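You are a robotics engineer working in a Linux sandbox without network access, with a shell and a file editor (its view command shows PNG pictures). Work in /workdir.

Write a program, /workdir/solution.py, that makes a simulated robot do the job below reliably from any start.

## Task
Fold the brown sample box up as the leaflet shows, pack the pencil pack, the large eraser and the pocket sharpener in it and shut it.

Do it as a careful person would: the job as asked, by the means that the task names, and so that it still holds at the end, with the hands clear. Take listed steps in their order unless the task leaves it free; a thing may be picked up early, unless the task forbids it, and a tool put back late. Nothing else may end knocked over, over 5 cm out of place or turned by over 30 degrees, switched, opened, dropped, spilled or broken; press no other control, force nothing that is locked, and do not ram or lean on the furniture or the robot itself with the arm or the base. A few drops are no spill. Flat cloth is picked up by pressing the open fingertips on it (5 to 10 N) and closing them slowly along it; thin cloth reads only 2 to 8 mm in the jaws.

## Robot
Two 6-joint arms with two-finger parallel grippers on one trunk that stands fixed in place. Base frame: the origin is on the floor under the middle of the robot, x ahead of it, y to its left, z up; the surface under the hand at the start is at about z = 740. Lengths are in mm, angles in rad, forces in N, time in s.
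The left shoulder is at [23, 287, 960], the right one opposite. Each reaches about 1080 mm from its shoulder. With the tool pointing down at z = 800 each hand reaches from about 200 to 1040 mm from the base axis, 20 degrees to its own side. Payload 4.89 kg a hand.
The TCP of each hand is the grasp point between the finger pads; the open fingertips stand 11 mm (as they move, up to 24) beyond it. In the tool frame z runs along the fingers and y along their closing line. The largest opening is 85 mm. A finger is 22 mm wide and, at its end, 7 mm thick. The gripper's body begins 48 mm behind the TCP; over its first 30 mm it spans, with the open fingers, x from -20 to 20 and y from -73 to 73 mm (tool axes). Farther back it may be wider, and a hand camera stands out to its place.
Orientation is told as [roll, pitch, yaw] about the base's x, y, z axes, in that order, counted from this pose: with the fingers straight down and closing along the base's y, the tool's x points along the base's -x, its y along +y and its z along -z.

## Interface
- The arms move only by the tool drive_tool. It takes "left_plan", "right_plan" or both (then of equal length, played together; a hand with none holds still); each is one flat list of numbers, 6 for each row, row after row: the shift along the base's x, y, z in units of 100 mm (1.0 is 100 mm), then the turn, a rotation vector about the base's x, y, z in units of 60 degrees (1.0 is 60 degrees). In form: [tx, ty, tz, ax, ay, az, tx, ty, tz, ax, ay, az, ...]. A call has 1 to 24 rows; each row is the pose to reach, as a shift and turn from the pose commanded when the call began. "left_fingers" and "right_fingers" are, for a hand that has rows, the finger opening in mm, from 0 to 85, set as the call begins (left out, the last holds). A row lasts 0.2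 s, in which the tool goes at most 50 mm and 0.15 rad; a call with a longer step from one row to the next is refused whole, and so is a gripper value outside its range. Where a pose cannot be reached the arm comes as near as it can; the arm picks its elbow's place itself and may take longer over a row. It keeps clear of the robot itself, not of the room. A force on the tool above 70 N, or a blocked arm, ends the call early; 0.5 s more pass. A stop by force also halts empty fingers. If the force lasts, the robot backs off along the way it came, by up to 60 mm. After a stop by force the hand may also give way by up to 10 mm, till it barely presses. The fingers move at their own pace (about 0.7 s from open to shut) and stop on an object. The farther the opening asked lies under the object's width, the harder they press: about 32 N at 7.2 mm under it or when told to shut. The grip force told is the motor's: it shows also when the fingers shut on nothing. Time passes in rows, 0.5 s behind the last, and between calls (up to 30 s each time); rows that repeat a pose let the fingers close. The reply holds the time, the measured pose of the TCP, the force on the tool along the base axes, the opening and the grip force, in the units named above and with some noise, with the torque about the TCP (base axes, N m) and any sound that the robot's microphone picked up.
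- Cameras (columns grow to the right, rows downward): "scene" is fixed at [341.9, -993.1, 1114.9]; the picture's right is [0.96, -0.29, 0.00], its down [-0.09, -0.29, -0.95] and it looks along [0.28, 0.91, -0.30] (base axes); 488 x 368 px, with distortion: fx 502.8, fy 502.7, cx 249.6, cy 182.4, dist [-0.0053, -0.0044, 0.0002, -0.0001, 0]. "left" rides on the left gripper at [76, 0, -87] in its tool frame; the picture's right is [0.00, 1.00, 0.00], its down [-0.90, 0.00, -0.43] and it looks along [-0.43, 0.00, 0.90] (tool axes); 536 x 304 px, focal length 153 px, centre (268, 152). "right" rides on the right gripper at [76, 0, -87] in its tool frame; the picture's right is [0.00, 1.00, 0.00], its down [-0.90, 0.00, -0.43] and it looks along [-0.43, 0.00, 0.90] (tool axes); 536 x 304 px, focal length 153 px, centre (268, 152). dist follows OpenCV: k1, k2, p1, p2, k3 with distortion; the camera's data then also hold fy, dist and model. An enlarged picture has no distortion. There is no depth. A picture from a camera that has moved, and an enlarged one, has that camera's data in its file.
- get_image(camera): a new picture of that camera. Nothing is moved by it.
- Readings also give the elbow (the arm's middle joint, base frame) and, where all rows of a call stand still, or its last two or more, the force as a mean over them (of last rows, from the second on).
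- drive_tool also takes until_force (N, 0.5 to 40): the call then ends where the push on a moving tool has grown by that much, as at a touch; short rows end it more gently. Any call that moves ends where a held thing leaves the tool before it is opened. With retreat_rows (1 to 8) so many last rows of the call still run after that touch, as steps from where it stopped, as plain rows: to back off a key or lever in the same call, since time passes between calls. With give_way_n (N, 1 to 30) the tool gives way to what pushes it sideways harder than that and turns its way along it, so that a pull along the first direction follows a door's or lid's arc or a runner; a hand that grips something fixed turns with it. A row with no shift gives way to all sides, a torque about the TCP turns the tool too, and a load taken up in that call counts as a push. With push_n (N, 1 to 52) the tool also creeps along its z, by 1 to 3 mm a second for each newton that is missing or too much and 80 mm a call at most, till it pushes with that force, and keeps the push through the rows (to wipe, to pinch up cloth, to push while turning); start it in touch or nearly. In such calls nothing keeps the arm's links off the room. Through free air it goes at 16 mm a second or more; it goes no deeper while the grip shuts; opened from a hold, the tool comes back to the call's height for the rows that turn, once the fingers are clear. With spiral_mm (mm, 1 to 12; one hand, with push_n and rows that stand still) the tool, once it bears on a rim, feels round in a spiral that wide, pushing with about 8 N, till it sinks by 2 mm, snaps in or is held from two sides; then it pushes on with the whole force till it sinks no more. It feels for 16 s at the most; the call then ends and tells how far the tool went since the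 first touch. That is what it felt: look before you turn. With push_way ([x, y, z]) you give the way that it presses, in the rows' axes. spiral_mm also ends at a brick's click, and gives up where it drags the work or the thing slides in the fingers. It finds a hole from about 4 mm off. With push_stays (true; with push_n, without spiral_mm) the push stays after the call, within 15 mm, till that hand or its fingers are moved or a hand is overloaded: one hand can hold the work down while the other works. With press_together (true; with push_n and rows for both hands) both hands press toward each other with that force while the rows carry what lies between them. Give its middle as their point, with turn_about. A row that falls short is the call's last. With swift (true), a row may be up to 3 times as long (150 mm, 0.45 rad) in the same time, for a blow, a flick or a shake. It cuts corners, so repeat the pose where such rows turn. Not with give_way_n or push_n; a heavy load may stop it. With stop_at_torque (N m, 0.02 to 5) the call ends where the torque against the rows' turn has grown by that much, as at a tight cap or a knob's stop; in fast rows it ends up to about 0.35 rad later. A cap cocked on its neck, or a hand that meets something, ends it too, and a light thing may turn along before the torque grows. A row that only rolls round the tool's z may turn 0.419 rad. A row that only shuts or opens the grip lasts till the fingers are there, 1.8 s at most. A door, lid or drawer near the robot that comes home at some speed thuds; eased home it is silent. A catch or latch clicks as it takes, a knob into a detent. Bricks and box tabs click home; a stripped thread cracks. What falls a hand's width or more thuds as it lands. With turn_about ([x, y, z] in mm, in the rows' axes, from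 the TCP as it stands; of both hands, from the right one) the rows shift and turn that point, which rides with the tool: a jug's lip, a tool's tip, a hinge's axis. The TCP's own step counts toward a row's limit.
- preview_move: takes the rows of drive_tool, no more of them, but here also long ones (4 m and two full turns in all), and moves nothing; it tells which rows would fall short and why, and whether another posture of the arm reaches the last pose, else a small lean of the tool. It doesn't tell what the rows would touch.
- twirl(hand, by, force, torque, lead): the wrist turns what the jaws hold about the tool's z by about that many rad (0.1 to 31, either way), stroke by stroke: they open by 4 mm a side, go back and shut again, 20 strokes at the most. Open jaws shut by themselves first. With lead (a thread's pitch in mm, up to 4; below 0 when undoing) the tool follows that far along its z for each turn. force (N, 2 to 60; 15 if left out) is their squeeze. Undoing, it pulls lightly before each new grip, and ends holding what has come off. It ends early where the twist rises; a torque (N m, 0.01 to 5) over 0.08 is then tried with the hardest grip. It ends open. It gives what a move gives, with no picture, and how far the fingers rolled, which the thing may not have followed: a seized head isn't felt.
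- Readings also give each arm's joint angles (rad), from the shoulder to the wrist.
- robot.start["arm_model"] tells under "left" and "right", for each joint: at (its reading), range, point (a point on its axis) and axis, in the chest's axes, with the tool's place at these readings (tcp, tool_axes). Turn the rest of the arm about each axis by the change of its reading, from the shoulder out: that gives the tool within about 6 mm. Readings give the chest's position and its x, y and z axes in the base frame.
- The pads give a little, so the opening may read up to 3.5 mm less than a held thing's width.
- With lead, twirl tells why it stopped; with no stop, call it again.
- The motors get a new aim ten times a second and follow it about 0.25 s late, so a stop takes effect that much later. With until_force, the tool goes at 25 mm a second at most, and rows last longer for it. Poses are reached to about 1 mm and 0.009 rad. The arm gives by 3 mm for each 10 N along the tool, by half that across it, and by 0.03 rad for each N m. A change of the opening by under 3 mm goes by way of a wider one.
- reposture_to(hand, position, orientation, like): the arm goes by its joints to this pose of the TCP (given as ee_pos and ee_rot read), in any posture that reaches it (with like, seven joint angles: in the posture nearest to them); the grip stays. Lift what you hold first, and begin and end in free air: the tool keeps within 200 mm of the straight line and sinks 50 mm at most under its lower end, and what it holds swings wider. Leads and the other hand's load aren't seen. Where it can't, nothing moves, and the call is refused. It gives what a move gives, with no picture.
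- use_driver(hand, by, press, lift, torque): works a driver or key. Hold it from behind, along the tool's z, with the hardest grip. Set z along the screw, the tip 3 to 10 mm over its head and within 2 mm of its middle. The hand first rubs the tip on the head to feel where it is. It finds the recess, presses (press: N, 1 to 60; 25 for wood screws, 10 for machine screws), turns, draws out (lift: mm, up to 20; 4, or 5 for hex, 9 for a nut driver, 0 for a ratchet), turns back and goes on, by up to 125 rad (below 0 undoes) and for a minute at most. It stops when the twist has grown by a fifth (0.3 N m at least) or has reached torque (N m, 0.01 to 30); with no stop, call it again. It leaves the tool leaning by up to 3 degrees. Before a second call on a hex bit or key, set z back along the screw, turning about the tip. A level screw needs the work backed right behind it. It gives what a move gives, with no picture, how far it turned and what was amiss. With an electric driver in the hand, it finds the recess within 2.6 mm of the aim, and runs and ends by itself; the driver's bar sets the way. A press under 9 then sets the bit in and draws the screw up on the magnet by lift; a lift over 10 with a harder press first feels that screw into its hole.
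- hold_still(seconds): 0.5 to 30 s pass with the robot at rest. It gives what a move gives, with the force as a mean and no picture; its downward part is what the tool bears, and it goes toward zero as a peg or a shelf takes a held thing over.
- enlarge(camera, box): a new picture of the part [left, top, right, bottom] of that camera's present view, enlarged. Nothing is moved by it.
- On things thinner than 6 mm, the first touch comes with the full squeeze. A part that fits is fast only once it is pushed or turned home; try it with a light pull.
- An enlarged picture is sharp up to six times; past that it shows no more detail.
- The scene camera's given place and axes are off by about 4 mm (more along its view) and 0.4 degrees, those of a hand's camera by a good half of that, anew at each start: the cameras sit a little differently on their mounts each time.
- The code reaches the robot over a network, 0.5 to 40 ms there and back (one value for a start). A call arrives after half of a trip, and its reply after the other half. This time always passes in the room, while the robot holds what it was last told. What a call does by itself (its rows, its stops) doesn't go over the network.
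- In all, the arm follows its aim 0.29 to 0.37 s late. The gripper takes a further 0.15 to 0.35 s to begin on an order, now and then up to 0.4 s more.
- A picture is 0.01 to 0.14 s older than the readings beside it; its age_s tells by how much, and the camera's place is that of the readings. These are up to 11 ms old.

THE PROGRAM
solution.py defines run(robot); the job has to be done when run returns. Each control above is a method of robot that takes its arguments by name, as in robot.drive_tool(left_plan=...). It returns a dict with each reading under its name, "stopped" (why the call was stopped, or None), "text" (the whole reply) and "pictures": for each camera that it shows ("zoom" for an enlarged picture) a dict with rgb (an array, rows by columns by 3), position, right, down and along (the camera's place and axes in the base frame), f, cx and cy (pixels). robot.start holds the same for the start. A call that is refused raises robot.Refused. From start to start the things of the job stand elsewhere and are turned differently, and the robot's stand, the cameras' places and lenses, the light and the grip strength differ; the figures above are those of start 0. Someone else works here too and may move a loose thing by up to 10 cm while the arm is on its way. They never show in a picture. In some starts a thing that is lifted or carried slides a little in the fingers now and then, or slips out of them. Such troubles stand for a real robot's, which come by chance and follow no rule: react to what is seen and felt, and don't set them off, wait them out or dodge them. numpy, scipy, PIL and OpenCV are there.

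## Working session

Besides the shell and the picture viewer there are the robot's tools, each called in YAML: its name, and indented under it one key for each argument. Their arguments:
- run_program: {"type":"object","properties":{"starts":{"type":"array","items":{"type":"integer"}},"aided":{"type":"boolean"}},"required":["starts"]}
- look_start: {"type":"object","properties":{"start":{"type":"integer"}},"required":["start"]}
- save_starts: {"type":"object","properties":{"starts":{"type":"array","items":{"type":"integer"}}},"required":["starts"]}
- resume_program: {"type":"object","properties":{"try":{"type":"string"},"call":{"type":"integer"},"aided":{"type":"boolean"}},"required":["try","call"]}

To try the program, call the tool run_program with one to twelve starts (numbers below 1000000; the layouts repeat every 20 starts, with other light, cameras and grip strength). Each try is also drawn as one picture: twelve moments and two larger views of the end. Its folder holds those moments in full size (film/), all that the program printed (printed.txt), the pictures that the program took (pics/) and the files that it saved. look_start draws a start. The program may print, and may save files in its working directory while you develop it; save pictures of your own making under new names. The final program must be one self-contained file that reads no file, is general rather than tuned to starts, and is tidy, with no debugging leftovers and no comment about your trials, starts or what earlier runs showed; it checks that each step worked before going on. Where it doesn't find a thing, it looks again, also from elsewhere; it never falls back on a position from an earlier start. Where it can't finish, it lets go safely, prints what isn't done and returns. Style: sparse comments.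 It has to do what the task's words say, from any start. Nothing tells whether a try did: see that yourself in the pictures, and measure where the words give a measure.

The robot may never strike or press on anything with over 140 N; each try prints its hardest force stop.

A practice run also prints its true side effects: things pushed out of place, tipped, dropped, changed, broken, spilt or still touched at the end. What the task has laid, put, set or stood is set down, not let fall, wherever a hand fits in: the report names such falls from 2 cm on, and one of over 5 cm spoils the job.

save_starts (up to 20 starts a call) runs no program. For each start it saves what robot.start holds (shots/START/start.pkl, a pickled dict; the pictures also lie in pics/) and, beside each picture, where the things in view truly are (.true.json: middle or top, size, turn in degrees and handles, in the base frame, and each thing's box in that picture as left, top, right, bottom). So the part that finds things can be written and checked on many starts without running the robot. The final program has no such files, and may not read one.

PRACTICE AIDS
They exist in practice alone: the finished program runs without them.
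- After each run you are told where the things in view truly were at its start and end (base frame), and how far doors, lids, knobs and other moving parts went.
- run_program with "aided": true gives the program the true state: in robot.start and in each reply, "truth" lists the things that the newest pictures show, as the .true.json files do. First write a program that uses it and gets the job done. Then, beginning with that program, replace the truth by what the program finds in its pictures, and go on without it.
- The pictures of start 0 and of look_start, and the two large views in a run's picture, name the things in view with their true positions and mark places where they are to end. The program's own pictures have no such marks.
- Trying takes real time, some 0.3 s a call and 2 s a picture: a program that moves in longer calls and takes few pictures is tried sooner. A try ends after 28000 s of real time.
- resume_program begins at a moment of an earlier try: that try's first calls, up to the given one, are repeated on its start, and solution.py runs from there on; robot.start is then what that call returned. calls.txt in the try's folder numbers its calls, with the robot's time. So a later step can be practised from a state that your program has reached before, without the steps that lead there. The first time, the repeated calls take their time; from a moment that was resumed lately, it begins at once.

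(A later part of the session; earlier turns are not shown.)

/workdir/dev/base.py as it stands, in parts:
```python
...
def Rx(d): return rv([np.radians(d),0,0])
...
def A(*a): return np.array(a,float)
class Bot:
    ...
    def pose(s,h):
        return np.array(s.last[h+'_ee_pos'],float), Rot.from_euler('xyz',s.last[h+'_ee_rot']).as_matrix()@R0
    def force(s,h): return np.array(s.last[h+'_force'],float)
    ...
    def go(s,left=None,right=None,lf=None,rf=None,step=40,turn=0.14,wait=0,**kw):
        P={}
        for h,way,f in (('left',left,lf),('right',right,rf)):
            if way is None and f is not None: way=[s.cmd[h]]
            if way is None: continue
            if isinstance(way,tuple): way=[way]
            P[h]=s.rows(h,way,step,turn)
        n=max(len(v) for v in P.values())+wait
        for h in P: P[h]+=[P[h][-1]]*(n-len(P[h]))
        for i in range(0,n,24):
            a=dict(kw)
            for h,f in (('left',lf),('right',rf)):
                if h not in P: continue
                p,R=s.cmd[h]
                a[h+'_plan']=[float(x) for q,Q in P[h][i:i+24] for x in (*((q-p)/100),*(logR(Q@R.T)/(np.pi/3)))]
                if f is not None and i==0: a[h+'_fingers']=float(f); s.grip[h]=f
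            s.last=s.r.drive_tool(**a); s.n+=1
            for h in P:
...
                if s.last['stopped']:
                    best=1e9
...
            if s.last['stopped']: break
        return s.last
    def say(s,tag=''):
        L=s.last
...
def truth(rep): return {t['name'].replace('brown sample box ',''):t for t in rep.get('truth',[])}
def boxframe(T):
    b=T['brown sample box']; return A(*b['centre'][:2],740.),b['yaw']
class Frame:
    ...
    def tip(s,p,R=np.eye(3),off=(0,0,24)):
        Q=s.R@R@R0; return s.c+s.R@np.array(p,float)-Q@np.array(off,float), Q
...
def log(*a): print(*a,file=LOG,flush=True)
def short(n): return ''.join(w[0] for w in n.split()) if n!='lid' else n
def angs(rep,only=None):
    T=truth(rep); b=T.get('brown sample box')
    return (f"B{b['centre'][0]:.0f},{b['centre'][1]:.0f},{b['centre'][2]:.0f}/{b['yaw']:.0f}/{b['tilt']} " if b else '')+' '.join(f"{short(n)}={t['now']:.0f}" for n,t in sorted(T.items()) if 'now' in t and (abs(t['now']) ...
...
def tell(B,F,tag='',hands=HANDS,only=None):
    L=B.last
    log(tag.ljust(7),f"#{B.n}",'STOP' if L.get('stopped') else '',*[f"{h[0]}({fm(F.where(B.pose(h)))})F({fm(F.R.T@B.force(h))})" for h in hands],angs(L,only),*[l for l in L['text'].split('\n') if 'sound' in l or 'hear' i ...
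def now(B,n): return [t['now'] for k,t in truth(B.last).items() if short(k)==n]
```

View /workdir/view/v.png

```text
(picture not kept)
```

```bash
cd /workdir
python3 - <<'E'
s=open('/workdir/dev/base.py').read()
old=s[s.index("            for h in P: s.cmd[h]=P[h][i:i+24][-1]"):s.index("        return s.last\n    def say")]
new='''            for h in P:
                seg=[s.cmd[h]]+P[h][i:i+24]; q,Q=seg[-1]; m=s.pose(h)[0]-0.15*s.force(h)
                if s.last['stopped']:
                    best=1e9
                    for (a0,_),(a1,Q1) in zip(seg,seg[1:]):
                        d=a1-a0; t=np.clip((m-a0)@d/max(d@d,1e-9),0,1); e=np.linalg.norm(a0+t*d-m)
                        if e<best: best,q,Q=e,a0+t*d,Q1
                elif 'push_n' in kw:
                    u=np.array(kw['push_way']); q=q+u*((m-q)@u)
                elif np.linalg.norm(s.force(h))<2: q=q+0.3*(s.pose(h)[0]-q)
                s.cmd[h]=(q,Q)
            if s.last['stopped']: break
'''
s=s.replace(old,new)
s+="def now(B,n): return [t['now'] for k,t in truth(B.last).items() if short(k)==n]\n"
open('/workdir/dev/base.py','w').write(s)
E
cat > dev/e4.py <<'E'
def run(robot):
    B=Bot(robot); T=truth(robot.start); c,yaw=boxframe(T); F=Frame(c,yaw)
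    RL=Rx(-25); H=['right']
    B.go(left=F.tip((-20,10,40),RL),right=F.tip((177,-10,30)),lf=0,rf=0)
    B.go(left=F.tip((-20,10,8),RL))
    B.go(left=F.tip((-20,10,8),RL),push_n=35,push_way=[0,0,-1],push_stays=True,wait=2); tell(B,F,'hold')
    robot.enlarge(camera='scene', box=[210,150,290,210])
    way=list(F.R@A(-1,0,0)); R=np.eye(3); off=(11,0,24)
    B.go(right=F.tip((165,-10,3),R,off))
    B.go(right=F.tip((165,-10,-3),R,off),until_force=3,step=1)
    B.go(right=B.cmd['right'],push_n=16,push_way=way,wait=1); tell(B,F,'edge')
    p,Q=B.cmd['right']; r=47.3
    B.go(right=[(p+F.R@A(r*(np.cos(t)-1),0,r*np.sin(t)),Q) for t in np.radians(np.arange(5,46,5))]); tell(B,F,'arc',H,['rs'])
    B.go(right=F.tip((165,-10,32),R,off),wait=1); tell(B,F,'rel',H,['rs'])
    B.go(right=F.tip((165,-10,8),R,off))
    for x,z,w in ((125,18,0),(116,25,0),(106,28,0),(98,26,0),(90,22,0),(84,16,0),(84,16,40),(80,11,0)):
        B.go(right=[F.tip((max(x,116),-10,25),R,off),F.tip((x,-10,z),R,off)],step=8,wait=2+w); tell(B,F,f'x{x}',H,['rs'])
        B.go(right=[F.tip((max(x,116),-10,25),R,off),F.tip((160,-10,18),R,off)],step=15); a=now(B,'rs')
        B.last=robot.hold_still(seconds=5); log('   free',a,now(B,'rs'))
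    for s in (10,30,30):
        B.last=robot.hold_still(seconds=s); log(now(B,'rs'))
E
cat dev/base.py dev/e4.py > solution.py
```

```text
(no output)
```

run_program:
  starts: [5]
  aided: true

```text
start 5: the program ran to its end; ended at 174 s after 39 calls; force stops 0; side effects: sample box is still touched; picture: runs/008_start5/film.png
truly, at the start (base frame, mm): brown sample box middle [582.0, -106.0, 741.0], turned -2.0 degrees; pencil pack middle [663.0, -465.0, 748.0], turned 130.0 degrees; brown sample box inside top [582.0, -104.0, 743.0], turned -2.0 degrees; large eraser middle [676.0, 293.0, 748.0], turned -175.0 degrees; pocket sharpener middle [885.0, 298.0, 749.0], turned 27.0 degrees; brown sample box lid flap middle [592.0, 196.0, 741.0], turned to 0.0 degrees (shut 90.0, open 0.0); brown sample box lid middle [588.0, 100.0, 741.0], turned to 0.0 degrees (shut 90.0, open 0.0); brown sample box right lid wing middle [716.0, 99.0, 741.0], turned to 0.0 degrees (shut 90.0, open 0.0); brown sample box back wall middle [585.0, 0.0, 741.0], turned to -0.0 degrees (shut 90.0, open 0.0); brown sample box left lid wing middle [461.0, 108.0, 741.0], turned to 0.0 degrees (shut 90.0, open 0.0); brown sample box inner wall middle [576.0, -266.0, 741.0], turned to -0.0 degrees (shut 90.0, open 0.0); brown sample box right back ear middle [723.0, -5.0, 741.0], turned to 0.0 degrees (shut 90.0, open 0.0); brown sample box right front ear middle [716.0, -218.0, 741.0], turned to -0.0 degrees (shut 90.0, open 0.0); brown sample box wall top middle [577.0, -239.0, 741.0], turned to -0.0 degrees (shut 90.0, open 0.0); brown sample box front wall middle [578.0, -211.0, 741.0], turned to -0.0 degrees (shut 90.0, open 0.0); brown sample box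 right side middle [720.0, -110.0, 741.0], turned to 0.0 degrees (shut 90.0, open 0.0)
truly, at the end (base frame, mm): brown sample box middle [582.0, -106.0, 741.0], turned -2.0 degrees; pencil pack middle [663.0, -465.0, 748.0], turned 130.0 degrees; brown sample box inside top [583.0, -105.0, 743.0], turned -2.0 degrees; large eraser middle [676.0, 293.0, 748.0], turned -175.0 degrees; pocket sharpener middle [885.0, 298.0, 749.0], turned 27.0 degrees; brown sample box right side middle [698.0, -110.0, 766.0], turned to 86.7 degrees (shut 90.0, open 0.0); brown sample box back wall middle [586.0, -1.0, 741.0], turned to 0.1 degrees (shut 90.0, open 0.0); brown sample box right front ear middle [701.0, -217.0, 765.0], turned to -13.3 degrees (shut 90.0, open 0.0); brown sample box left side middle [444.0, -101.0, 742.0], turned to 0.2 degrees (shut 90.0, open 0.0); brown sample box right back ear middle [708.0, -6.0, 765.0], turned to -13.3 degrees (shut 90.0, open 0.0); brown sample box front wall middle [579.0, -212.0, 741.0], turned to -0.0 degrees (shut 90.0, open 0.0); brown sample box left back ear middle [448.0, 4.0, 742.0], turned to 0.2 degrees (shut 90.0, open 0.0); brown sample box wall top middle [578.0, -239.0, 742.0], turned to -0.0 degrees (shut 90.0, open 0.0); brown sample box left front ear middle [441.0, -209.0, 742.0], turned to -0.0 degrees (shut 90.0, open 0.0); brown sample box inner wall middle [577.0, -266.0, 742.0], turned to -0.0 degrees (shut 90.0, open 0.0); brown sample box lid middle [590.0, 100.0, 742.0], turned to -0.1 degrees (shut 90.0, open 0.0)
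truly, parts that move: brown sample box lid flap turns from 90 (shut) to 0 (open) degrees: 0 at the start, 0 to 0 on the way, 0 at the end; brown sample box lid turns from 90 (shut) to 0 (open) degrees: 0 at the start, -0.1 to 0 on the way, -0.1 at the end; brown sample box right lid wing turns from 90 (shut) to 0 (open) degrees: 0 at the start, 0 to 0 on the way, 0 at the end; brown sample box back wall turns from 90 (shut) to 0 (open) degrees: -0 at the start, -0 to 0.1 on the way, 0.1 at the end; brown sample box left lid wing turns from 90 (shut) to 0 (open) degrees: 0 at the start, 0 to 0 on the way, 0 at the end; brown sample box inner wall turns from 90 (shut) to 0 (open) degrees: -0 at the start, -0 to -0 on the way, -0 at the end; brown sample box right back ear turns from 90 (shut) to 0 (open) degrees: 0 at the start, -31.4 to 0.1 on the way, -13.3 at the end; brown sample box right front ear turns from 90 (shut) to 0 (open) degrees: -0 at the start, -31.5 to -0 on the way, -13.3 at the end
```

```bash
cd /workdir && dev/L
```

```text
hold    #3  l(-20.8,8.8,3.2)F(-7.1,4.3,27.8) r(177.2,-11.4,29.5)F(-0.0,0.1,-0.5) B582,-106,741/-2/0 
edge    #6  l(-20.6,8.8,3.1)F(-9.8,4.5,36.4) r(172.6,-9.7,1.5)F(15.2,0.6,-0.3) B582,-106,741/-2/0 rs=2
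arc     #7  r(157.0,-9.9,36.2)F(9.1,0.4,3.6) B582,-106,741/-2/0 rs=49
rel     #8  r(174.3,-9.5,31.6)F(-0.3,-0.5,0.4) B582,-106,741/-2/0 rs=20
x125    #10  r(136.9,-10.3,18.9)F(2.9,0.5,3.3) B582,-106,741/-2/0 rs=77
   free [38.0] [38.0]
x116    #12  r(127.3,-10.0,25.4)F(3.8,0.4,1.1) B582,-106,741/-2/0 rs=89
   free [44.3] [44.2]
x106    #14  r(117.4,-10.9,29.0)F(4.9,-0.7,-1.2) B582,-106,741/-2/0 rs=108
   free [54.1] [54.1]
x98     #16  r(109.5,-11.1,26.0)F(5.8,-0.3,0.6) B582,-106,741/-2/0 rs=125
   free [63.3] [63.3]
x90     #18  r(103.4,-10.0,24.1)F(8.2,0.1,2.5) B582,-106,741/-2/0 rbe=-4 rfe=-4 rs=136
   free [70.3] [70.3]
x84     #20  r(101.0,-10.5,21.6)F(13.6,-0.8,5.6) B582,-106,741/-2/0 rbe=-16 rfe=-16 rs=142
   free [76.1] [76.1]
x84     #24  r(99.7,-10.4,20.8)F(10.3,-0.2,5.8) B582,-106,741/-2/0 rbe=-24 rfe=-24 rs=145
   free [85.9] [85.9]
x80     #26  r(98.9,-10.2,18.6)F(18.6,0.4,10.0) B582,-106,741/-2/0 rbe=-31 rfe=-32 rs=148
   free [86.8] [86.8]
[86.7]
[86.7]
[86.7]
```

```bash
cd /workdir && head -12 runs/008_start5/calls.txt; cat > dev/e5.py <<'E'
def run(robot):
    B=Bot(robot); F=Frame((582.3,-106.2,740),-2); H=['right']; R=np.eye(3); off=(11,0,24)
    for x,z,w in ((116,25,0),(116,25,0),(116,25,3),(116,25,10),(116,25,25),(96,26,0),(96,26,5),(96,26,15)):
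        B.go(right=[F.tip((max(x,116),-10,25),R,off),F.tip((x,-10,z),R,off)],step=15,wait=1); a=now(B,'rs')
        if w: B.last=robot.hold_still(seconds=w)
        tell(B,F,f'x{x} w{w}',H,['rs'])
        B.go(right=[F.tip((max(x,116),-10,25),R,off),F.tip((160,-10,18),R,off)],step=25); log('   ',a,'free',now(B,'rs'))
E
cat dev/base.py dev/e5.py > solution.py
```

```text
1 2.6 s drive_tool
2 3.4 s drive_tool
3 4.6 s drive_tool
4 4.6 s enlarge
5 5.4 s drive_tool
6 7.4 s drive_tool
7 8.4 s drive_tool
8 10.8 s drive_tool
9 12.7 s drive_tool
10 13.5 s drive_tool
11 15.9 s drive_tool
12 17.3 s drive_tool
```

resume_program:
  try: "runs/008_start5"
  call: 10
  aided: true

```text
start 5: the program ran to its end; ended at 97 s after 21 calls; force stops 0; side effects: sample box is still touched; picture: runs/009_start5/film.png
truly, at the start (base frame, mm): brown sample box middle [582.0, -106.0, 741.0], turned -2.0 degrees; pencil pack middle [663.0, -465.0, 748.0], turned 130.0 degrees; brown sample box inside top [582.0, -104.0, 743.0], turned -2.0 degrees; large eraser middle [676.0, 293.0, 748.0], turned -175.0 degrees; pocket sharpener middle [885.0, 298.0, 749.0], turned 27.0 degrees; brown sample box lid flap middle [592.0, 196.0, 741.0], turned to 0.0 degrees (shut 90.0, open 0.0); brown sample box lid middle [588.0, 100.0, 741.0], turned to 0.0 degrees (shut 90.0, open 0.0); brown sample box right lid wing middle [716.0, 99.0, 741.0], turned to 0.0 degrees (shut 90.0, open 0.0); brown sample box back wall middle [585.0, 0.0, 741.0], turned to -0.0 degrees (shut 90.0, open 0.0); brown sample box left lid wing middle [461.0, 108.0, 741.0], turned to 0.0 degrees (shut 90.0, open 0.0); brown sample box inner wall middle [576.0, -266.0, 741.0], turned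 to -0.0 degrees (shut 90.0, open 0.0); brown sample box right back ear middle [723.0, -5.0, 741.0], turned to 0.0 degrees (shut 90.0, open 0.0); brown sample box right front ear middle [716.0, -218.0, 741.0], turned to -0.0 degrees (shut 90.0, open 0.0); brown sample box wall top middle [577.0, -239.0, 741.0], turned to -0.0 degrees (shut 90.0, open 0.0); brown sample box front wall middle [578.0, -211.0, 741.0], turned to -0.0 degrees (shut 90.0, open 0.0); brown sample box right side middle [720.0, -110.0, 741.0], turned to 0.0 degrees (shut 90.0, open 0.0)
truly, at the end (base frame, mm): brown sample box middle [582.0, -106.0, 741.0], turned -2.0 degrees; pencil pack middle [663.0, -465.0, 748.0], turned 130.0 degrees; brown sample box inside top [582.0, -105.0, 743.0], turned -2.0 degrees; large eraser middle [676.0, 293.0, 748.0], turned -175.0 degrees; pocket sharpener middle [885.0, 298.0, 749.0], turned 27.0 degrees; brown sample box right side middle [703.0, -110.0, 765.0], turned to 74.4 degrees (shut 90.0, open 0.0); brown sample box back wall middle [586.0, -1.0, 741.0], turned to 0.1 degrees (shut 90.0, open 0.0); brown sample box right front ear middle [699.0, -218.0, 765.0], turned to -0.0 degrees (shut 90.0, open 0.0); brown sample box left side middle [444.0, -102.0, 742.0], turned to 0.2 degrees (shut 90.0, open 0.0); brown sample box right back ear middle [706.0, -5.0, 765.0], turned to 0.1 degrees (shut 90.0, open 0.0); brown sample box front wall middle [579.0, -212.0, 741.0], turned to -0.0 degrees (shut 90.0, open 0.0); brown sample box left back ear middle [448.0, 4.0, 742.0], turned to 0.1 degrees (shut 90.0, open 0.0); brown sample box wall top middle [578.0, -239.0, 742.0], turned to -0.0 degrees (shut 90.0, open 0.0); brown sample box left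 front ear middle [441.0, -209.0, 742.0], turned to -0.0 degrees (shut 90.0, open 0.0); brown sample box inner wall middle [577.0, -266.0, 742.0], turned to -0.0 degrees (shut 90.0, open 0.0); brown sample box lid middle [589.0, 100.0, 742.0], turned to -0.1 degrees (shut 90.0, open 0.0)
truly, parts that move: brown sample box lid flap turns from 90 (shut) to 0 (open) degrees: 0 at the start, 0 to 0 on the way, 0 at the end; brown sample box lid turns from 90 (shut) to 0 (open) degrees: 0 at the start, -0.1 to 0 on the way, -0.1 at the end; brown sample box right lid wing turns from 90 (shut) to 0 (open) degrees: 0 at the start, 0 to 0 on the way, 0 at the end; brown sample box back wall turns from 90 (shut) to 0 (open) degrees: -0 at the start, -0 to 0.1 on the way, 0.1 at the end; brown sample box left lid wing turns from 90 (shut) to 0 (open) degrees: 0 at the start, 0 to 0 on the way, 0 at the end; brown sample box inner wall turns from 90 (shut) to 0 (open) degrees: -0 at the start, -0 to -0 on the way, -0 at the end; brown sample box right back ear turns from 90 (shut) to 0 (open) degrees: 0 at the start, 0 to 0.1 on the way, 0.1 at the end; brown sample box right front ear turns from 90 (shut) to 0 (open) degrees: -0 at the start, -0 to -0 on the way, -0 at the end
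```

```bash
cd /workdir && dev/L
```

```text
x116 w0 #1  r(127.1,-9.7,26.5)F(2.7,0.3,-0.6) B582,-106,741/-2/0 rs=89
    [88.7] free [43.8]
x116 w0 #3  r(127.1,-10.4,26.5)F(2.5,-1.5,0.2) B582,-106,741/-2/0 rs=89
    [88.9] free [46.3]
x116 w3 #5  r(127.0,-10.3,26.8)F(2.8,0.5,1.2) B582,-106,741/-2/0 rs=89
    [89.0] free [50.4]
x116 w10 #7  r(127.1,-11.9,25.0)F(2.6,-1.0,0.8) B582,-106,741/-2/0 rs=89
    [88.8] free [51.3]
x116 w25 #9  r(127.7,-10.6,26.2)F(1.8,0.1,-0.5) B582,-106,741/-2/0 rs=88
    [88.3] free [51.3]
x96 w0  #11  r(108.7,-10.8,26.8)F(4.7,0.4,0.2) B582,-106,741/-2/0 rs=126
    [125.5] free [62.7]
x96 w5  #13  r(107.4,-9.6,28.2)F(3.0,0.6,1.6) B582,-106,741/-2/0 rs=126
    [125.6] free [73.0]
x96 w15 #15  r(108.4,-9.4,26.9)F(3.8,0.0,1.1) B582,-106,741/-2/0 rs=126
    [125.6] free [74.4]
```

```bash
cd /workdir
cat > dev/steps.py <<'E'
UP=A(0,0,1)
def cs(d): return np.cos(np.radians(d)),np.sin(np.radians(d))
def hold(B,F,h,p,R,n=35):
    p=A(*p,0)
    B.go(**{h:[F.tip(p+70*UP,R),F.tip(p+8*UP,R)]},**{h[0]+'f':0})
    B.go(**{h:B.cmd[h]},push_n=n,push_way=[0,0,-1],push_stays=True,wait=1); tell(B,F,'hold',[h])
def unhold(B,F,h,z=70):
    p,R=B.cmd[h]; B.go(**{h:(p+z*UP,R)})
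def raise_edge(B,F,h,hinge,out,r,R,half,to=55,N=16,name=None):
    at=lambda x,z: F.tip(A(*hinge,0)+out*(x+half)+z*UP,R)
    B.go(**{h:[at(r+5,70),at(r+5,4)]},**{h[0]+'f':0})
    B.go(**{h:at(r+5,-0.6)},step=3)
    B.go(**{h:B.cmd[h]},push_n=N,push_way=list(-F.R@out),wait=1); tell(B,F,'edge',[h],[name])
    p,Q=B.cmd[h]; pre=N*0.13
    B.go(**{h:[(p+F.R@(out*((r-pre)*(cs(t)[0]-1))+UP*(r-pre)*cs(t)[1]),Q) for t in np.linspace(0,to,10)[1:]]}); tell(B,F,'arc',[h],[name])
    return at
def overfold(B,F,h,at,r,to,rho,dwell,name=None,start=55):
    c,s=cs(start)
    way=[at(r+6,r*s),at(r+6,4)]+[at(r*cs(t)[0]+1.4*cs(t)[1],max(4,r*cs(t)[1]-14)) for t in range(10,56,9)]
    z=r*cs(55)[1]-14
    way+=[at(12,z),at(1.4,rho*0.9)]+[at(rho*cs(t)[0]+1.4*cs(t)[1],1.4+rho*cs(t)[1]-1.4*cs(t)[0]) for t in np.linspace(105,to,4)]
    B.go(**{h:way},step=15); tell(B,F,'over',[h],[name])
    B.last=B.r.hold_still(seconds=dwell); B.n+=1
    B.go(**{h:[at(0,rho+5),at(22,rho+5),at(22,75)]},step=20); tell(B,F,'free',[h],[name])
def side(B,F,sx):
    name='rs' if sx>0 else 'ls'
    at=raise_edge(B,F,'right',(114*sx,-15),A(sx,0,0),47.3,np.eye(3),11,name=name)
    overfold(B,F,'right',at,47.3,139,34,5,name)
def ear(B,F,h,sx,sy,to=160,rho=38,z=18,dwell=4,R=np.eye(3)):
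    name=('r' if sx>0 else 'l')+('b' if sy>0 else 'f')+'e'
    def at(t,zz=z,x0=116):
        c,s=cs(t); e=A(-sx*s,sy*c,0); m=A(sx*c,sy*s,0)
        return F.tip(A(x0*sx,78.3*sy,zz)+rho*e+m*(1.4+11*abs(c)+7.5*abs(s)),R)
    B.go(**{h:[at(0,75,130),at(0,z,130)]+[at(t) for t in np.linspace(0,to,12)]},**{h[0]+'f':0},step=25); tell(B,F,'ear',[h],[name])
    B.last=B.r.hold_still(seconds=dwell); B.n+=1
    B.go(**{h:[at(t) for t in np.linspace(to,75,5)]+[at(75,75)]},step=25); tell(B,F,'free',[h],[name])
def snap(B,box=(160,130,340,265)):
    r=B.r.enlarge(camera='scene',box=list(box)); B.n+=1; log('snap',f'#{B.n}',angs(r))
E
cat > dev/e6.py <<'E'
def run(robot):
    B=Bot(robot); T=truth(robot.start); c,yaw=boxframe(T); F=Frame(c,yaw)
    hold(B,F,'left',(15,30),Rx(-30)); snap(B)
    side(B,F,1)
    B.go(right=[F.tip((140,-130,90)),F.tip((-177,-130,90))])
    side(B,F,-1); snap(B)
    ear(B,F,'right',-1,-1)
    ear(B,F,'right',1,-1)
    B.go(right=F.tip((0,-200,120)))
    snap(B)
E
cat dev/base.py dev/steps.py dev/e6.py > solution.py
```

```text
(no output)
```

run_program:
  starts: [5]
  aided: true

```text
start 5: the program ran to its end; ended at 70 s after 28 calls; force stops 0; side effects: sample box is still touched; picture: runs/010_start5/film.png
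truly, at the start (base frame, mm): brown sample box middle [582.0, -106.0, 741.0], turned -2.0 degrees; pencil pack middle [663.0, -465.0, 748.0], turned 130.0 degrees; brown sample box inside top [582.0, -104.0, 743.0], turned -2.0 degrees; large eraser middle [676.0, 293.0, 748.0], turned -175.0 degrees; pocket sharpener middle [885.0, 298.0, 749.0], turned 27.0 degrees; brown sample box lid flap middle [592.0, 196.0, 741.0], turned to 0.0 degrees (shut 90.0, open 0.0); brown sample box lid middle [588.0, 100.0, 741.0], turned to 0.0 degrees (shut 90.0, open 0.0); brown sample box right lid wing middle [716.0, 99.0, 741.0], turned to 0.0 degrees (shut 90.0, open 0.0); brown sample box back wall middle [585.0, 0.0, 741.0], turned to -0.0 degrees (shut 90.0, open 0.0); brown sample box left lid wing middle [461.0, 108.0, 741.0], turned to 0.0 degrees (shut 90.0, open 0.0); brown sample box inner wall middle [576.0, -266.0, 741.0], turned to -0.0 degrees (shut 90.0, open 0.0); brown sample box right back ear middle [723.0, -5.0, 741.0], turned to 0.0 degrees (shut 90.0, open 0.0); brown sample box right front ear middle [716.0, -218.0, 741.0], turned to -0.0 degrees (shut 90.0, open 0.0); brown sample box wall top middle [577.0, -239.0, 741.0], turned to -0.0 degrees (shut 90.0, open 0.0); brown sample box front wall middle [578.0, -211.0, 741.0], turned to -0.0 degrees (shut 90.0, open 0.0); brown sample box right side middle [720.0, -110.0, 741.0], turned to 0.0 degrees (shut 90.0, open 0.0)
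truly, at the end (base frame, mm): brown sample box middle [585.0, -107.0, 741.0], turned -2.0 degrees; pencil pack middle [663.0, -465.0, 748.0], turned 130.0 degrees; brown sample box inside top [585.0, -105.0, 743.0], turned -2.0 degrees; large eraser middle [676.0, 293.0, 748.0], turned -175.0 degrees; pocket sharpener middle [885.0, 298.0, 749.0], turned 27.0 degrees; brown sample box back wall middle [588.0, -1.0, 741.0], turned to 0.2 degrees (shut 90.0, open 0.0); brown sample box right side middle [705.0, -110.0, 765.0], turned to 74.5 degrees (shut 90.0, open 0.0); brown sample box right back ear middle [709.0, -5.0, 764.0], turned to -1.1 degrees (shut 90.0, open 0.0); brown sample box left side middle [464.0, -103.0, 765.0], turned to 73.5 degrees (shut 90.0, open 0.0); brown sample box right front ear middle [674.0, -188.0, 772.0], turned to 88.8 degrees (shut 90.0, open 0.0); brown sample box inner wall middle [580.0, -266.0, 742.0], turned to -0.0 degrees (shut 90.0, open 0.0); brown sample box left back ear middle [467.0, 2.0, 764.0], turned to -1.3 degrees (shut 90.0, open 0.0); brown sample box front wall middle [581.0, -212.0, 742.0], turned to -0.0 degrees (shut 90.0, open 0.0); brown sample box wall top middle [581.0, -240.0, 742.0], turned to -0.0 degrees (shut 90.0, open 0.0); brown sample box left front ear middle [490.0, -181.0, 773.0], turned to 91.4 degrees (shut 90.0, open 0.0); brown sample box lid middle [591.0, 100.0, 742.0], turned to -0.2 degrees (shut 90.0, open 0.0)
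truly, parts that move: brown sample box lid flap turns from 90 (shut) to 0 (open) degrees: 0 at the start, 0 to 0 on the way, 0 at the end; brown sample box lid turns from 90 (shut) to 0 (open) degrees: 0 at the start, -0.2 to 0 on the way, -0.2 at the end; brown sample box right lid wing turns from 90 (shut) to 0 (open) degrees: 0 at the start, 0 to 0 on the way, 0 at the end; brown sample box back wall turns from 90 (shut) to 0 (open) degrees: -0 at the start, -0 to 0.2 on the way, 0.2 at the end; brown sample box left lid wing turns from 90 (shut) to 0 (open) degrees: 0 at the start, 0 to 0 on the way, 0 at the end; brown sample box inner wall turns from 90 (shut) to 0 (open) degrees: -0 at the start, -0 to -0 on the way, -0 at the end; brown sample box right back ear turns from 90 (shut) to 0 (open) degrees: 0 at the start, -3.1 to 0.1 on the way, -1.1 at the end; brown sample box right front ear turns from 90 (shut) to 0 (open) degrees: -0 at the start, -3.1 to 153.4 on the way, 88.8 at the end
```

```bash
cd /workdir && dev/L; python3 dev/vw.py last 'pics/*zoom' 3 1
```

```text
hold    #2  l(14.6,31.0,3.7)F(-5.5,2.1,17.6) B582,-106,741/-2/0 
snap #3 B582,-106,741/-2/0 
edge    #6  r(172.6,-15.5,1.6)F(12.9,1.1,0.2) B582,-106,741/-2/0 rs=2
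arc     #7  r(152.8,-15.6,40.0)F(8.9,-0.5,5.0) B582,-106,741/-2/0 rs=55
over    #8  r(100.8,-14.9,27.1)F(6.4,-0.5,1.5) B582,-106,741/-2/0 rbe=-1 rfe=-1 rs=135
free    #10  r(144.8,-16.0,75.3)F(0.9,0.9,-1.0) B582,-106,741/-2/0 rbe=-1 rfe=-1 rs=79
edge    #14  r(-172.0,-14.5,-0.7)F(-8.3,-1.1,3.2) B583,-106,741/-2/0 ls=-0 rbe=-1 rfe=-1 rs=79
arc     #15  r(-152.2,-14.1,36.8)F(-8.1,-3.0,4.1) B584,-106,741/-2/0 ls=53 rbe=-1 rfe=-1 rs=79
over    #16  r(-100.3,-14.7,25.4)F(-4.6,0.7,3.9) B585,-106,741/-2/0 lbe=-1 lfe=-1 ls=135 rbe=-1 rfe=-1 rs=79
free    #18  r(-145.6,-14.6,74.4)F(-0.0,0.5,0.0) B585,-106,741/-2/0 lbe=-1 lfe=-1 ls=78 rbe=-1 rfe=-1 rs=79
snap #19 B585,-106,741/-2/0 lbe=-1 lfe=-1 ls=78 rbe=-1 rfe=-1 rs=79
ear     #20  r(-88.0,-47.1,18.3)F(-0.8,-0.1,0.8) B585,-106,741/-2/0 lbe=-1 lfe=158 ls=74 rbe=-1 rfe=-1 rs=79
free    #22  r(-81.4,-98.8,73.6)F(0.2,-1.6,-0.6) B585,-106,741/-2/0 lbe=-1 lfe=91 ls=74 rbe=-1 rfe=-1 rs=79
ear     #24  r(90.4,-47.7,18.3)F(0.1,-0.2,0.3) B585,-107,741/-2/0 lbe=-1 lfe=91 ls=74 rbe=-1 rfe=153 rs=74
free    #26  r(82.1,-98.1,75.2)F(-0.9,-0.1,0.1) B585,-107,741/-2/0 lbe=-1 lfe=91 ls=74 rbe=-1 rfe=89 rs=74
snap #28 B585,-107,741/-2/0 lbe=-1 lfe=91 ls=74 rbe=-1 rfe=89 rs=74
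/workdir/runs/010_start5 3
```

View /workdir/view/v.png

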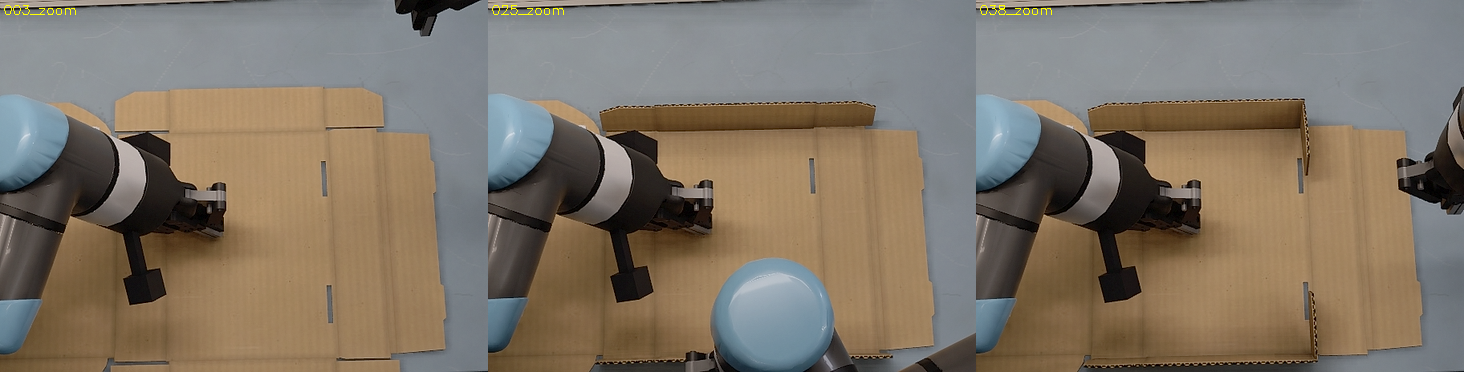

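```bash
cd /workdir && cat >> dev/steps.py <<'E'
def tipz(w): return np.sqrt(57.5**2-(w/2-5.5)**2)-33
def front(B,F):
    h='right'; R=np.eye(3); r=99.4
    at=raise_edge(B,F,h,(0,-81.6),A(0,-1,0),r,R,7.5,to=36,N=10,name='fw')
    B.go(right=[at(r+5,r*cs(36)[1]),at(r+5,4)],step=20); tell(B,F,'rel',[h],['fw'])
    way=[at(r*cs(t)[0]+1.4*cs(t)[1],max(4,r*cs(t)[1]-14)) for t in range(6,67,10)]
    B.go(right=way+[at(1.4,80)],step=15); tell(B,F,'up',[h],['fw'])
    w=36
    fin=lambda y,z,w=w: F.tip((0,y,z),R,(0,w/2+7.5,tipz(w)))
    B.go(right=at(22,80)); B.go(right=fin(-88,80),rf=w,wait=3); tell(B,F,'open',[h],['fw'])
    for y,z in ((-72,80),(-60,76),(-48,66),(-41,53)):
        B.go(right=fin(y,z),step=8); tell(B,F,'roll',[h],['fw'])
    snap(B)
    for z in (42,32,20):
        B.go(right=fin(-41,z),step=6); tell(B,F,'down',[h],['fw'])
    for w2 in (26,18,12,4):
        B.go(right=F.tip((0,-83.3+max(w2,9.7)/2,20)),rf=w2,wait=3); tell(B,F,f"w{B.last['right_grip_width']}",[h],['fw'])
    print(B.last['text'][-300:])
    B.go(right=F.tip((0,-78,20)),rf=30,wait=3); tell(B,F,'open',[h],['fw'])
    B.go(right=F.tip((0,-78,100))); B.go(right=F.tip((0,-200,120))); snap(B)
E
cat > dev/e7.py <<'E'
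def run(robot):
    B=Bot(robot); T=truth(robot.start); c,yaw=boxframe(T); F=Frame(c,yaw)
    unhold(B,F,'left'); B.go(left=F.tip((100,150,90)))
    hold(B,F,'right',(0,-25),Rx(30),15)
    ear(B,F,'left',1,1,to=165,z=12); ear(B,F,'left',-1,1,to=165,z=12)
    unhold(B,F,'right'); B.go(right=F.tip((0,-190,80)))
    hold(B,F,'left',(0,35),Rx(-30),30); snap(B)
    front(B,F)
E
cat dev/base.py dev/steps.py dev/e7.py > solution.py
```

```text
(no output)
```

resume_program:
  try: "runs/010_start5"
  call: 27
  aided: true

```text
start 5: the program ran to its end; ended at 137 s after 40 calls; force stops 0; side effects: sample box is still touched; picture: runs/011_start5/film.png
truly, at the start (base frame, mm): brown sample box middle [582.0, -106.0, 741.0], turned -2.0 degrees; pencil pack middle [663.0, -465.0, 748.0], turned 130.0 degrees; brown sample box inside top [582.0, -104.0, 743.0], turned -2.0 degrees; large eraser middle [676.0, 293.0, 748.0], turned -175.0 degrees; pocket sharpener middle [885.0, 298.0, 749.0], turned 27.0 degrees; brown sample box lid flap middle [592.0, 196.0, 741.0], turned to 0.0 degrees (shut 90.0, open 0.0); brown sample box lid middle [588.0, 100.0, 741.0], turned to 0.0 degrees (shut 90.0, open 0.0); brown sample box right lid wing middle [716.0, 99.0, 741.0], turned to 0.0 degrees (shut 90.0, open 0.0); brown sample box back wall middle [585.0, 0.0, 741.0], turned to -0.0 degrees (shut 90.0, open 0.0); brown sample box left lid wing middle [461.0, 108.0, 741.0], turned to 0.0 degrees (shut 90.0, open 0.0); brown sample box inner wall middle [576.0, -266.0, 741.0], turned to -0.0 degrees (shut 90.0, open 0.0); brown sample box right back ear middle [723.0, -5.0, 741.0], turned to 0.0 degrees (shut 90.0, open 0.0); brown sample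 box right front ear middle [716.0, -218.0, 741.0], turned to -0.0 degrees (shut 90.0, open 0.0); brown sample box wall top middle [577.0, -239.0, 741.0], turned to -0.0 degrees (shut 90.0, open 0.0); brown sample box front wall middle [578.0, -211.0, 741.0], turned to -0.0 degrees (shut 90.0, open 0.0); brown sample box right side middle [720.0, -110.0, 741.0], turned to 0.0 degrees (shut 90.0, open 0.0)
truly, at the end (base frame, mm): brown sample box middle [585.0, -106.0, 741.0], turned -2.0 degrees; pencil pack middle [663.0, -465.0, 748.0], turned 130.0 degrees; brown sample box inside top [585.0, -104.0, 743.0], turned -2.0 degrees; large eraser middle [676.0, 293.0, 748.0], turned -175.0 degrees; pocket sharpener middle [885.0, 298.0, 749.0], turned 27.0 degrees; brown sample box back wall middle [589.0, 0.0, 741.0], turned to 0.1 degrees (shut 90.0, open 0.0); brown sample box left back ear middle [494.0, -28.0, 771.0], turned to 95.7 degrees (shut 90.0, open 0.0); brown sample box right back ear middle [688.0, -33.0, 775.0], turned to 94.5 degrees (shut 90.0, open 0.0); brown sample box left side middle [466.0, -102.0, 765.0], turned to 76.1 degrees (shut 90.0, open 0.0); brown sample box right side middle [710.0, -110.0, 763.0], turned to 63.2 degrees (shut 90.0, open 0.0); brown sample box inner wall middle [580.0, -266.0, 742.0], turned to -0.0 degrees (shut 90.0, open 0.0); brown sample box front wall middle [582.0, -212.0, 742.0], turned to 0.0 degrees (shut 90.0, open 0.0); brown sample box left front ear middle [492.0, -181.0, 772.0], turned to 91.5 degrees (shut 90.0, open 0.0); brown sample box wall top middle [581.0, -239.0, 742.0], turned to -0.0 degrees (shut 90.0, open 0.0); brown sample box right front ear middle [682.0, -188.0, 776.0], turned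 to 88.3 degrees (shut 90.0, open 0.0); brown sample box lid middle [592.0, 100.0, 742.0], turned to -0.1 degrees (shut 90.0, open 0.0)
truly, parts that move: brown sample box lid flap turns from 90 (shut) to 0 (open) degrees: 0 at the start, 0 to 0 on the way, 0 at the end; brown sample box lid turns from 90 (shut) to 0 (open) degrees: 0 at the start, -0.2 to 0 on the way, -0.1 at the end; brown sample box right lid wing turns from 90 (shut) to 0 (open) degrees: 0 at the start, 0 to 0 on the way, 0 at the end; brown sample box back wall turns from 90 (shut) to 0 (open) degrees: -0 at the start, -0 to 0.2 on the way, 0.1 at the end; brown sample box left lid wing turns from 90 (shut) to 0 (open) degrees: 0 at the start, 0 to 0 on the way, -0 at the end; brown sample box inner wall turns from 90 (shut) to 0 (open) degrees: -0 at the start, -0 to -0 on the way, -0 at the end; brown sample box right back ear turns from 90 (shut) to 0 (open) degrees: 0 at the start, -2.8 to 162.8 on the way, 94.5 at the end; brown sample box right front ear turns from 90 (shut) to 0 (open) degrees: -0 at the start, -2.8 to 152.8 on the way, 88.3 at the end
t_grip_force: 0.0
right_joint angles: [0.188, 0.515, 0.0, 1.944, 2.461, 1.574, 0.222]
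right_elbow: [262.4, -371.7, 1327.4]
right joints allow a turn about the tool's z of: [2.793, -3.142]
chest position: [-0.5, 0.2, 959.9]
chest axes: [[1.0, 0.0, 0.0007], [0.0, 1.0, -0.0001], [-0.0007, 0.0001, 1.0]]
```

```bash
cd /workdir && dev/L; python3 dev/vw.py last 'pics/*zoom' 3 1 -3:
```

```text
hold    #4  r(0.7,-26.3,4.0)F(-2.3,-0.3,12.0) B584,-106,741/-2/0 lfe=92 ls=74 rbe=-1 rfe=88 rs=74
ear     #5  l(89.8,45.6,4.3)F(-0.3,1.8,-0.2) B584,-106,741/-2/0 lfe=92 ls=74 rbe=163 rfe=88 rs=73
free    #7  l(82.2,99.9,69.2)F(0.3,-0.4,0.8) B584,-106,741/-2/0 lfe=92 ls=74 rbe=94 rfe=88 rs=63
ear     #9  l(-94.1,46.2,10.0)F(0.1,0.0,-0.3) B584,-106,741/-2/0 lbe=165 lfe=92 ls=76 rbe=94 rfe=88 rs=63
free    #11  l(-82.0,99.4,72.7)F(0.5,-0.9,0.3) B585,-106,741/-2/0 lbe=96 lfe=92 ls=76 rbe=94 rfe=88 rs=63
hold    #15  l(-0.8,36.7,3.5)F(-3.7,2.2,16.4) B584,-106,741/-2/0 lbe=96 lfe=92 ls=76 rbe=94 rfe=88 rs=63
snap #16 B584,-106,741/-2/0 lbe=96 lfe=92 ls=76 rbe=94 rfe=88 rs=63
edge    #19  r(0.3,-190.5,-0.1)F(1.0,-2.1,3.5) B585,-106,741/-2/0 fw=0 lbe=96 lfe=92 ls=76 rbe=94 rfe=88 rs=63
arc     #20  r(0.0,-170.3,56.4)F(0.0,-0.1,0.0) B585,-106,741/-2/0 fw=0 lbe=96 lfe=92 ls=76 rbe=94 rfe=88 rs=63
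rel     #21  r(0.6,-191.9,2.6)F(-0.0,0.3,0.5) B585,-106,741/-2/0 fw=0 lbe=96 lfe=92 ls=76 rbe=94 rfe=88 rs=63
up      #22  r(0.1,-90.3,79.7)F(0.6,0.3,1.1) B585,-106,741/-2/0 fw=0 lbe=96 lfe=92 ls=76 rbe=94 rfe=88 rs=63
open    #24  r(0.7,-114.8,79.5)F(-0.0,0.7,-0.1) B585,-106,741/-2/0 fw=0 lbe=96 lfe=92 ls=76 rbe=94 rfe=88 rs=63
roll    #25  r(-0.3,-97.7,78.8)F(0.4,-0.1,-0.6) B585,-106,741/-2/0 fw=0 lbe=96 lfe=92 ls=76 rbe=94 rfe=88 rs=63
roll    #26  r(0.1,-86.0,75.0)F(-1.0,-0.5,0.3) B585,-106,741/-2/0 fw=0 lbe=96 lfe=92 ls=76 rbe=94 rfe=88 rs=63
roll    #27  r(0.0,-74.0,64.6)F(-0.1,0.1,-1.1) B585,-106,741/-2/0 fw=0 lbe=96 lfe=92 ls=76 rbe=94 rfe=88 rs=63
roll    #28  r(1.8,-66.7,52.3)F(-0.2,-1.0,-0.4) B585,-106,741/-2/0 fw=0 lbe=96 lfe=92 ls=76 rbe=94 rfe=88 rs=63
snap #29 B585,-106,741/-2/0 lbe=96 lfe=92 ls=76 rbe=94 rfe=88 rs=63
down    #30  r(0.4,-66.5,41.0)F(-0.6,-0.1,-1.5) B585,-106,741/-2/0 fw=0 lbe=96 lfe=92 ls=76 rbe=94 rfe=88 rs=63
down    #31  r(-0.1,-65.5,30.1)F(0.3,-0.2,-0.6) B585,-106,741/-2/0 fw=0 lbe=96 lfe=92 ls=76 rbe=94 rfe=88 rs=63
down    #32  r(-0.0,-66.2,18.7)F(0.2,-0.3,-0.9) B585,-106,741/-2/0 fw=0 lbe=96 lfe=92 ls=76 rbe=94 rfe=88 rs=63
w25.9   #33  r(0.4,-70.3,19.5)F(0.8,0.0,-0.1) B585,-106,741/-2/0 fw=0 lbe=96 lfe=92 ls=76 rbe=94 rfe=88 rs=63
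w17.9   #34  r(0.2,-74.5,19.3)F(-0.3,0.8,-0.2) B585,-106,741/-2/0 fw=0 lbe=96 lfe=92 ls=76 rbe=94 rfe=88 rs=63
w12.2   #35  r(-0.1,-77.4,19.5)F(-0.8,0.7,0.2) B585,-106,741/-2/0 fw=0 lbe=96 lfe=92 ls=76 rbe=94 rfe=88 rs=63
w4.1    #36  r(-0.9,-78.4,20.0)F(-0.3,0.3,-0.8) B585,-106,741/-2/0 fw=0 lbe=96 lfe=92 ls=76 rbe=94 rfe=88 rs=63
open    #37  r(-0.2,-78.3,20.4)F(0.2,-0.3,-0.5) B585,-106,741/-2/0 fw=0 lbe=96 lfe=92 ls=76 rbe=94 rfe=88 rs=63
snap #40 B585,-106,741/-2/0 lbe=96 lfe=92 ls=76 rbe=94 rfe=88 rs=63
/workdir/runs/011_start5 3
```

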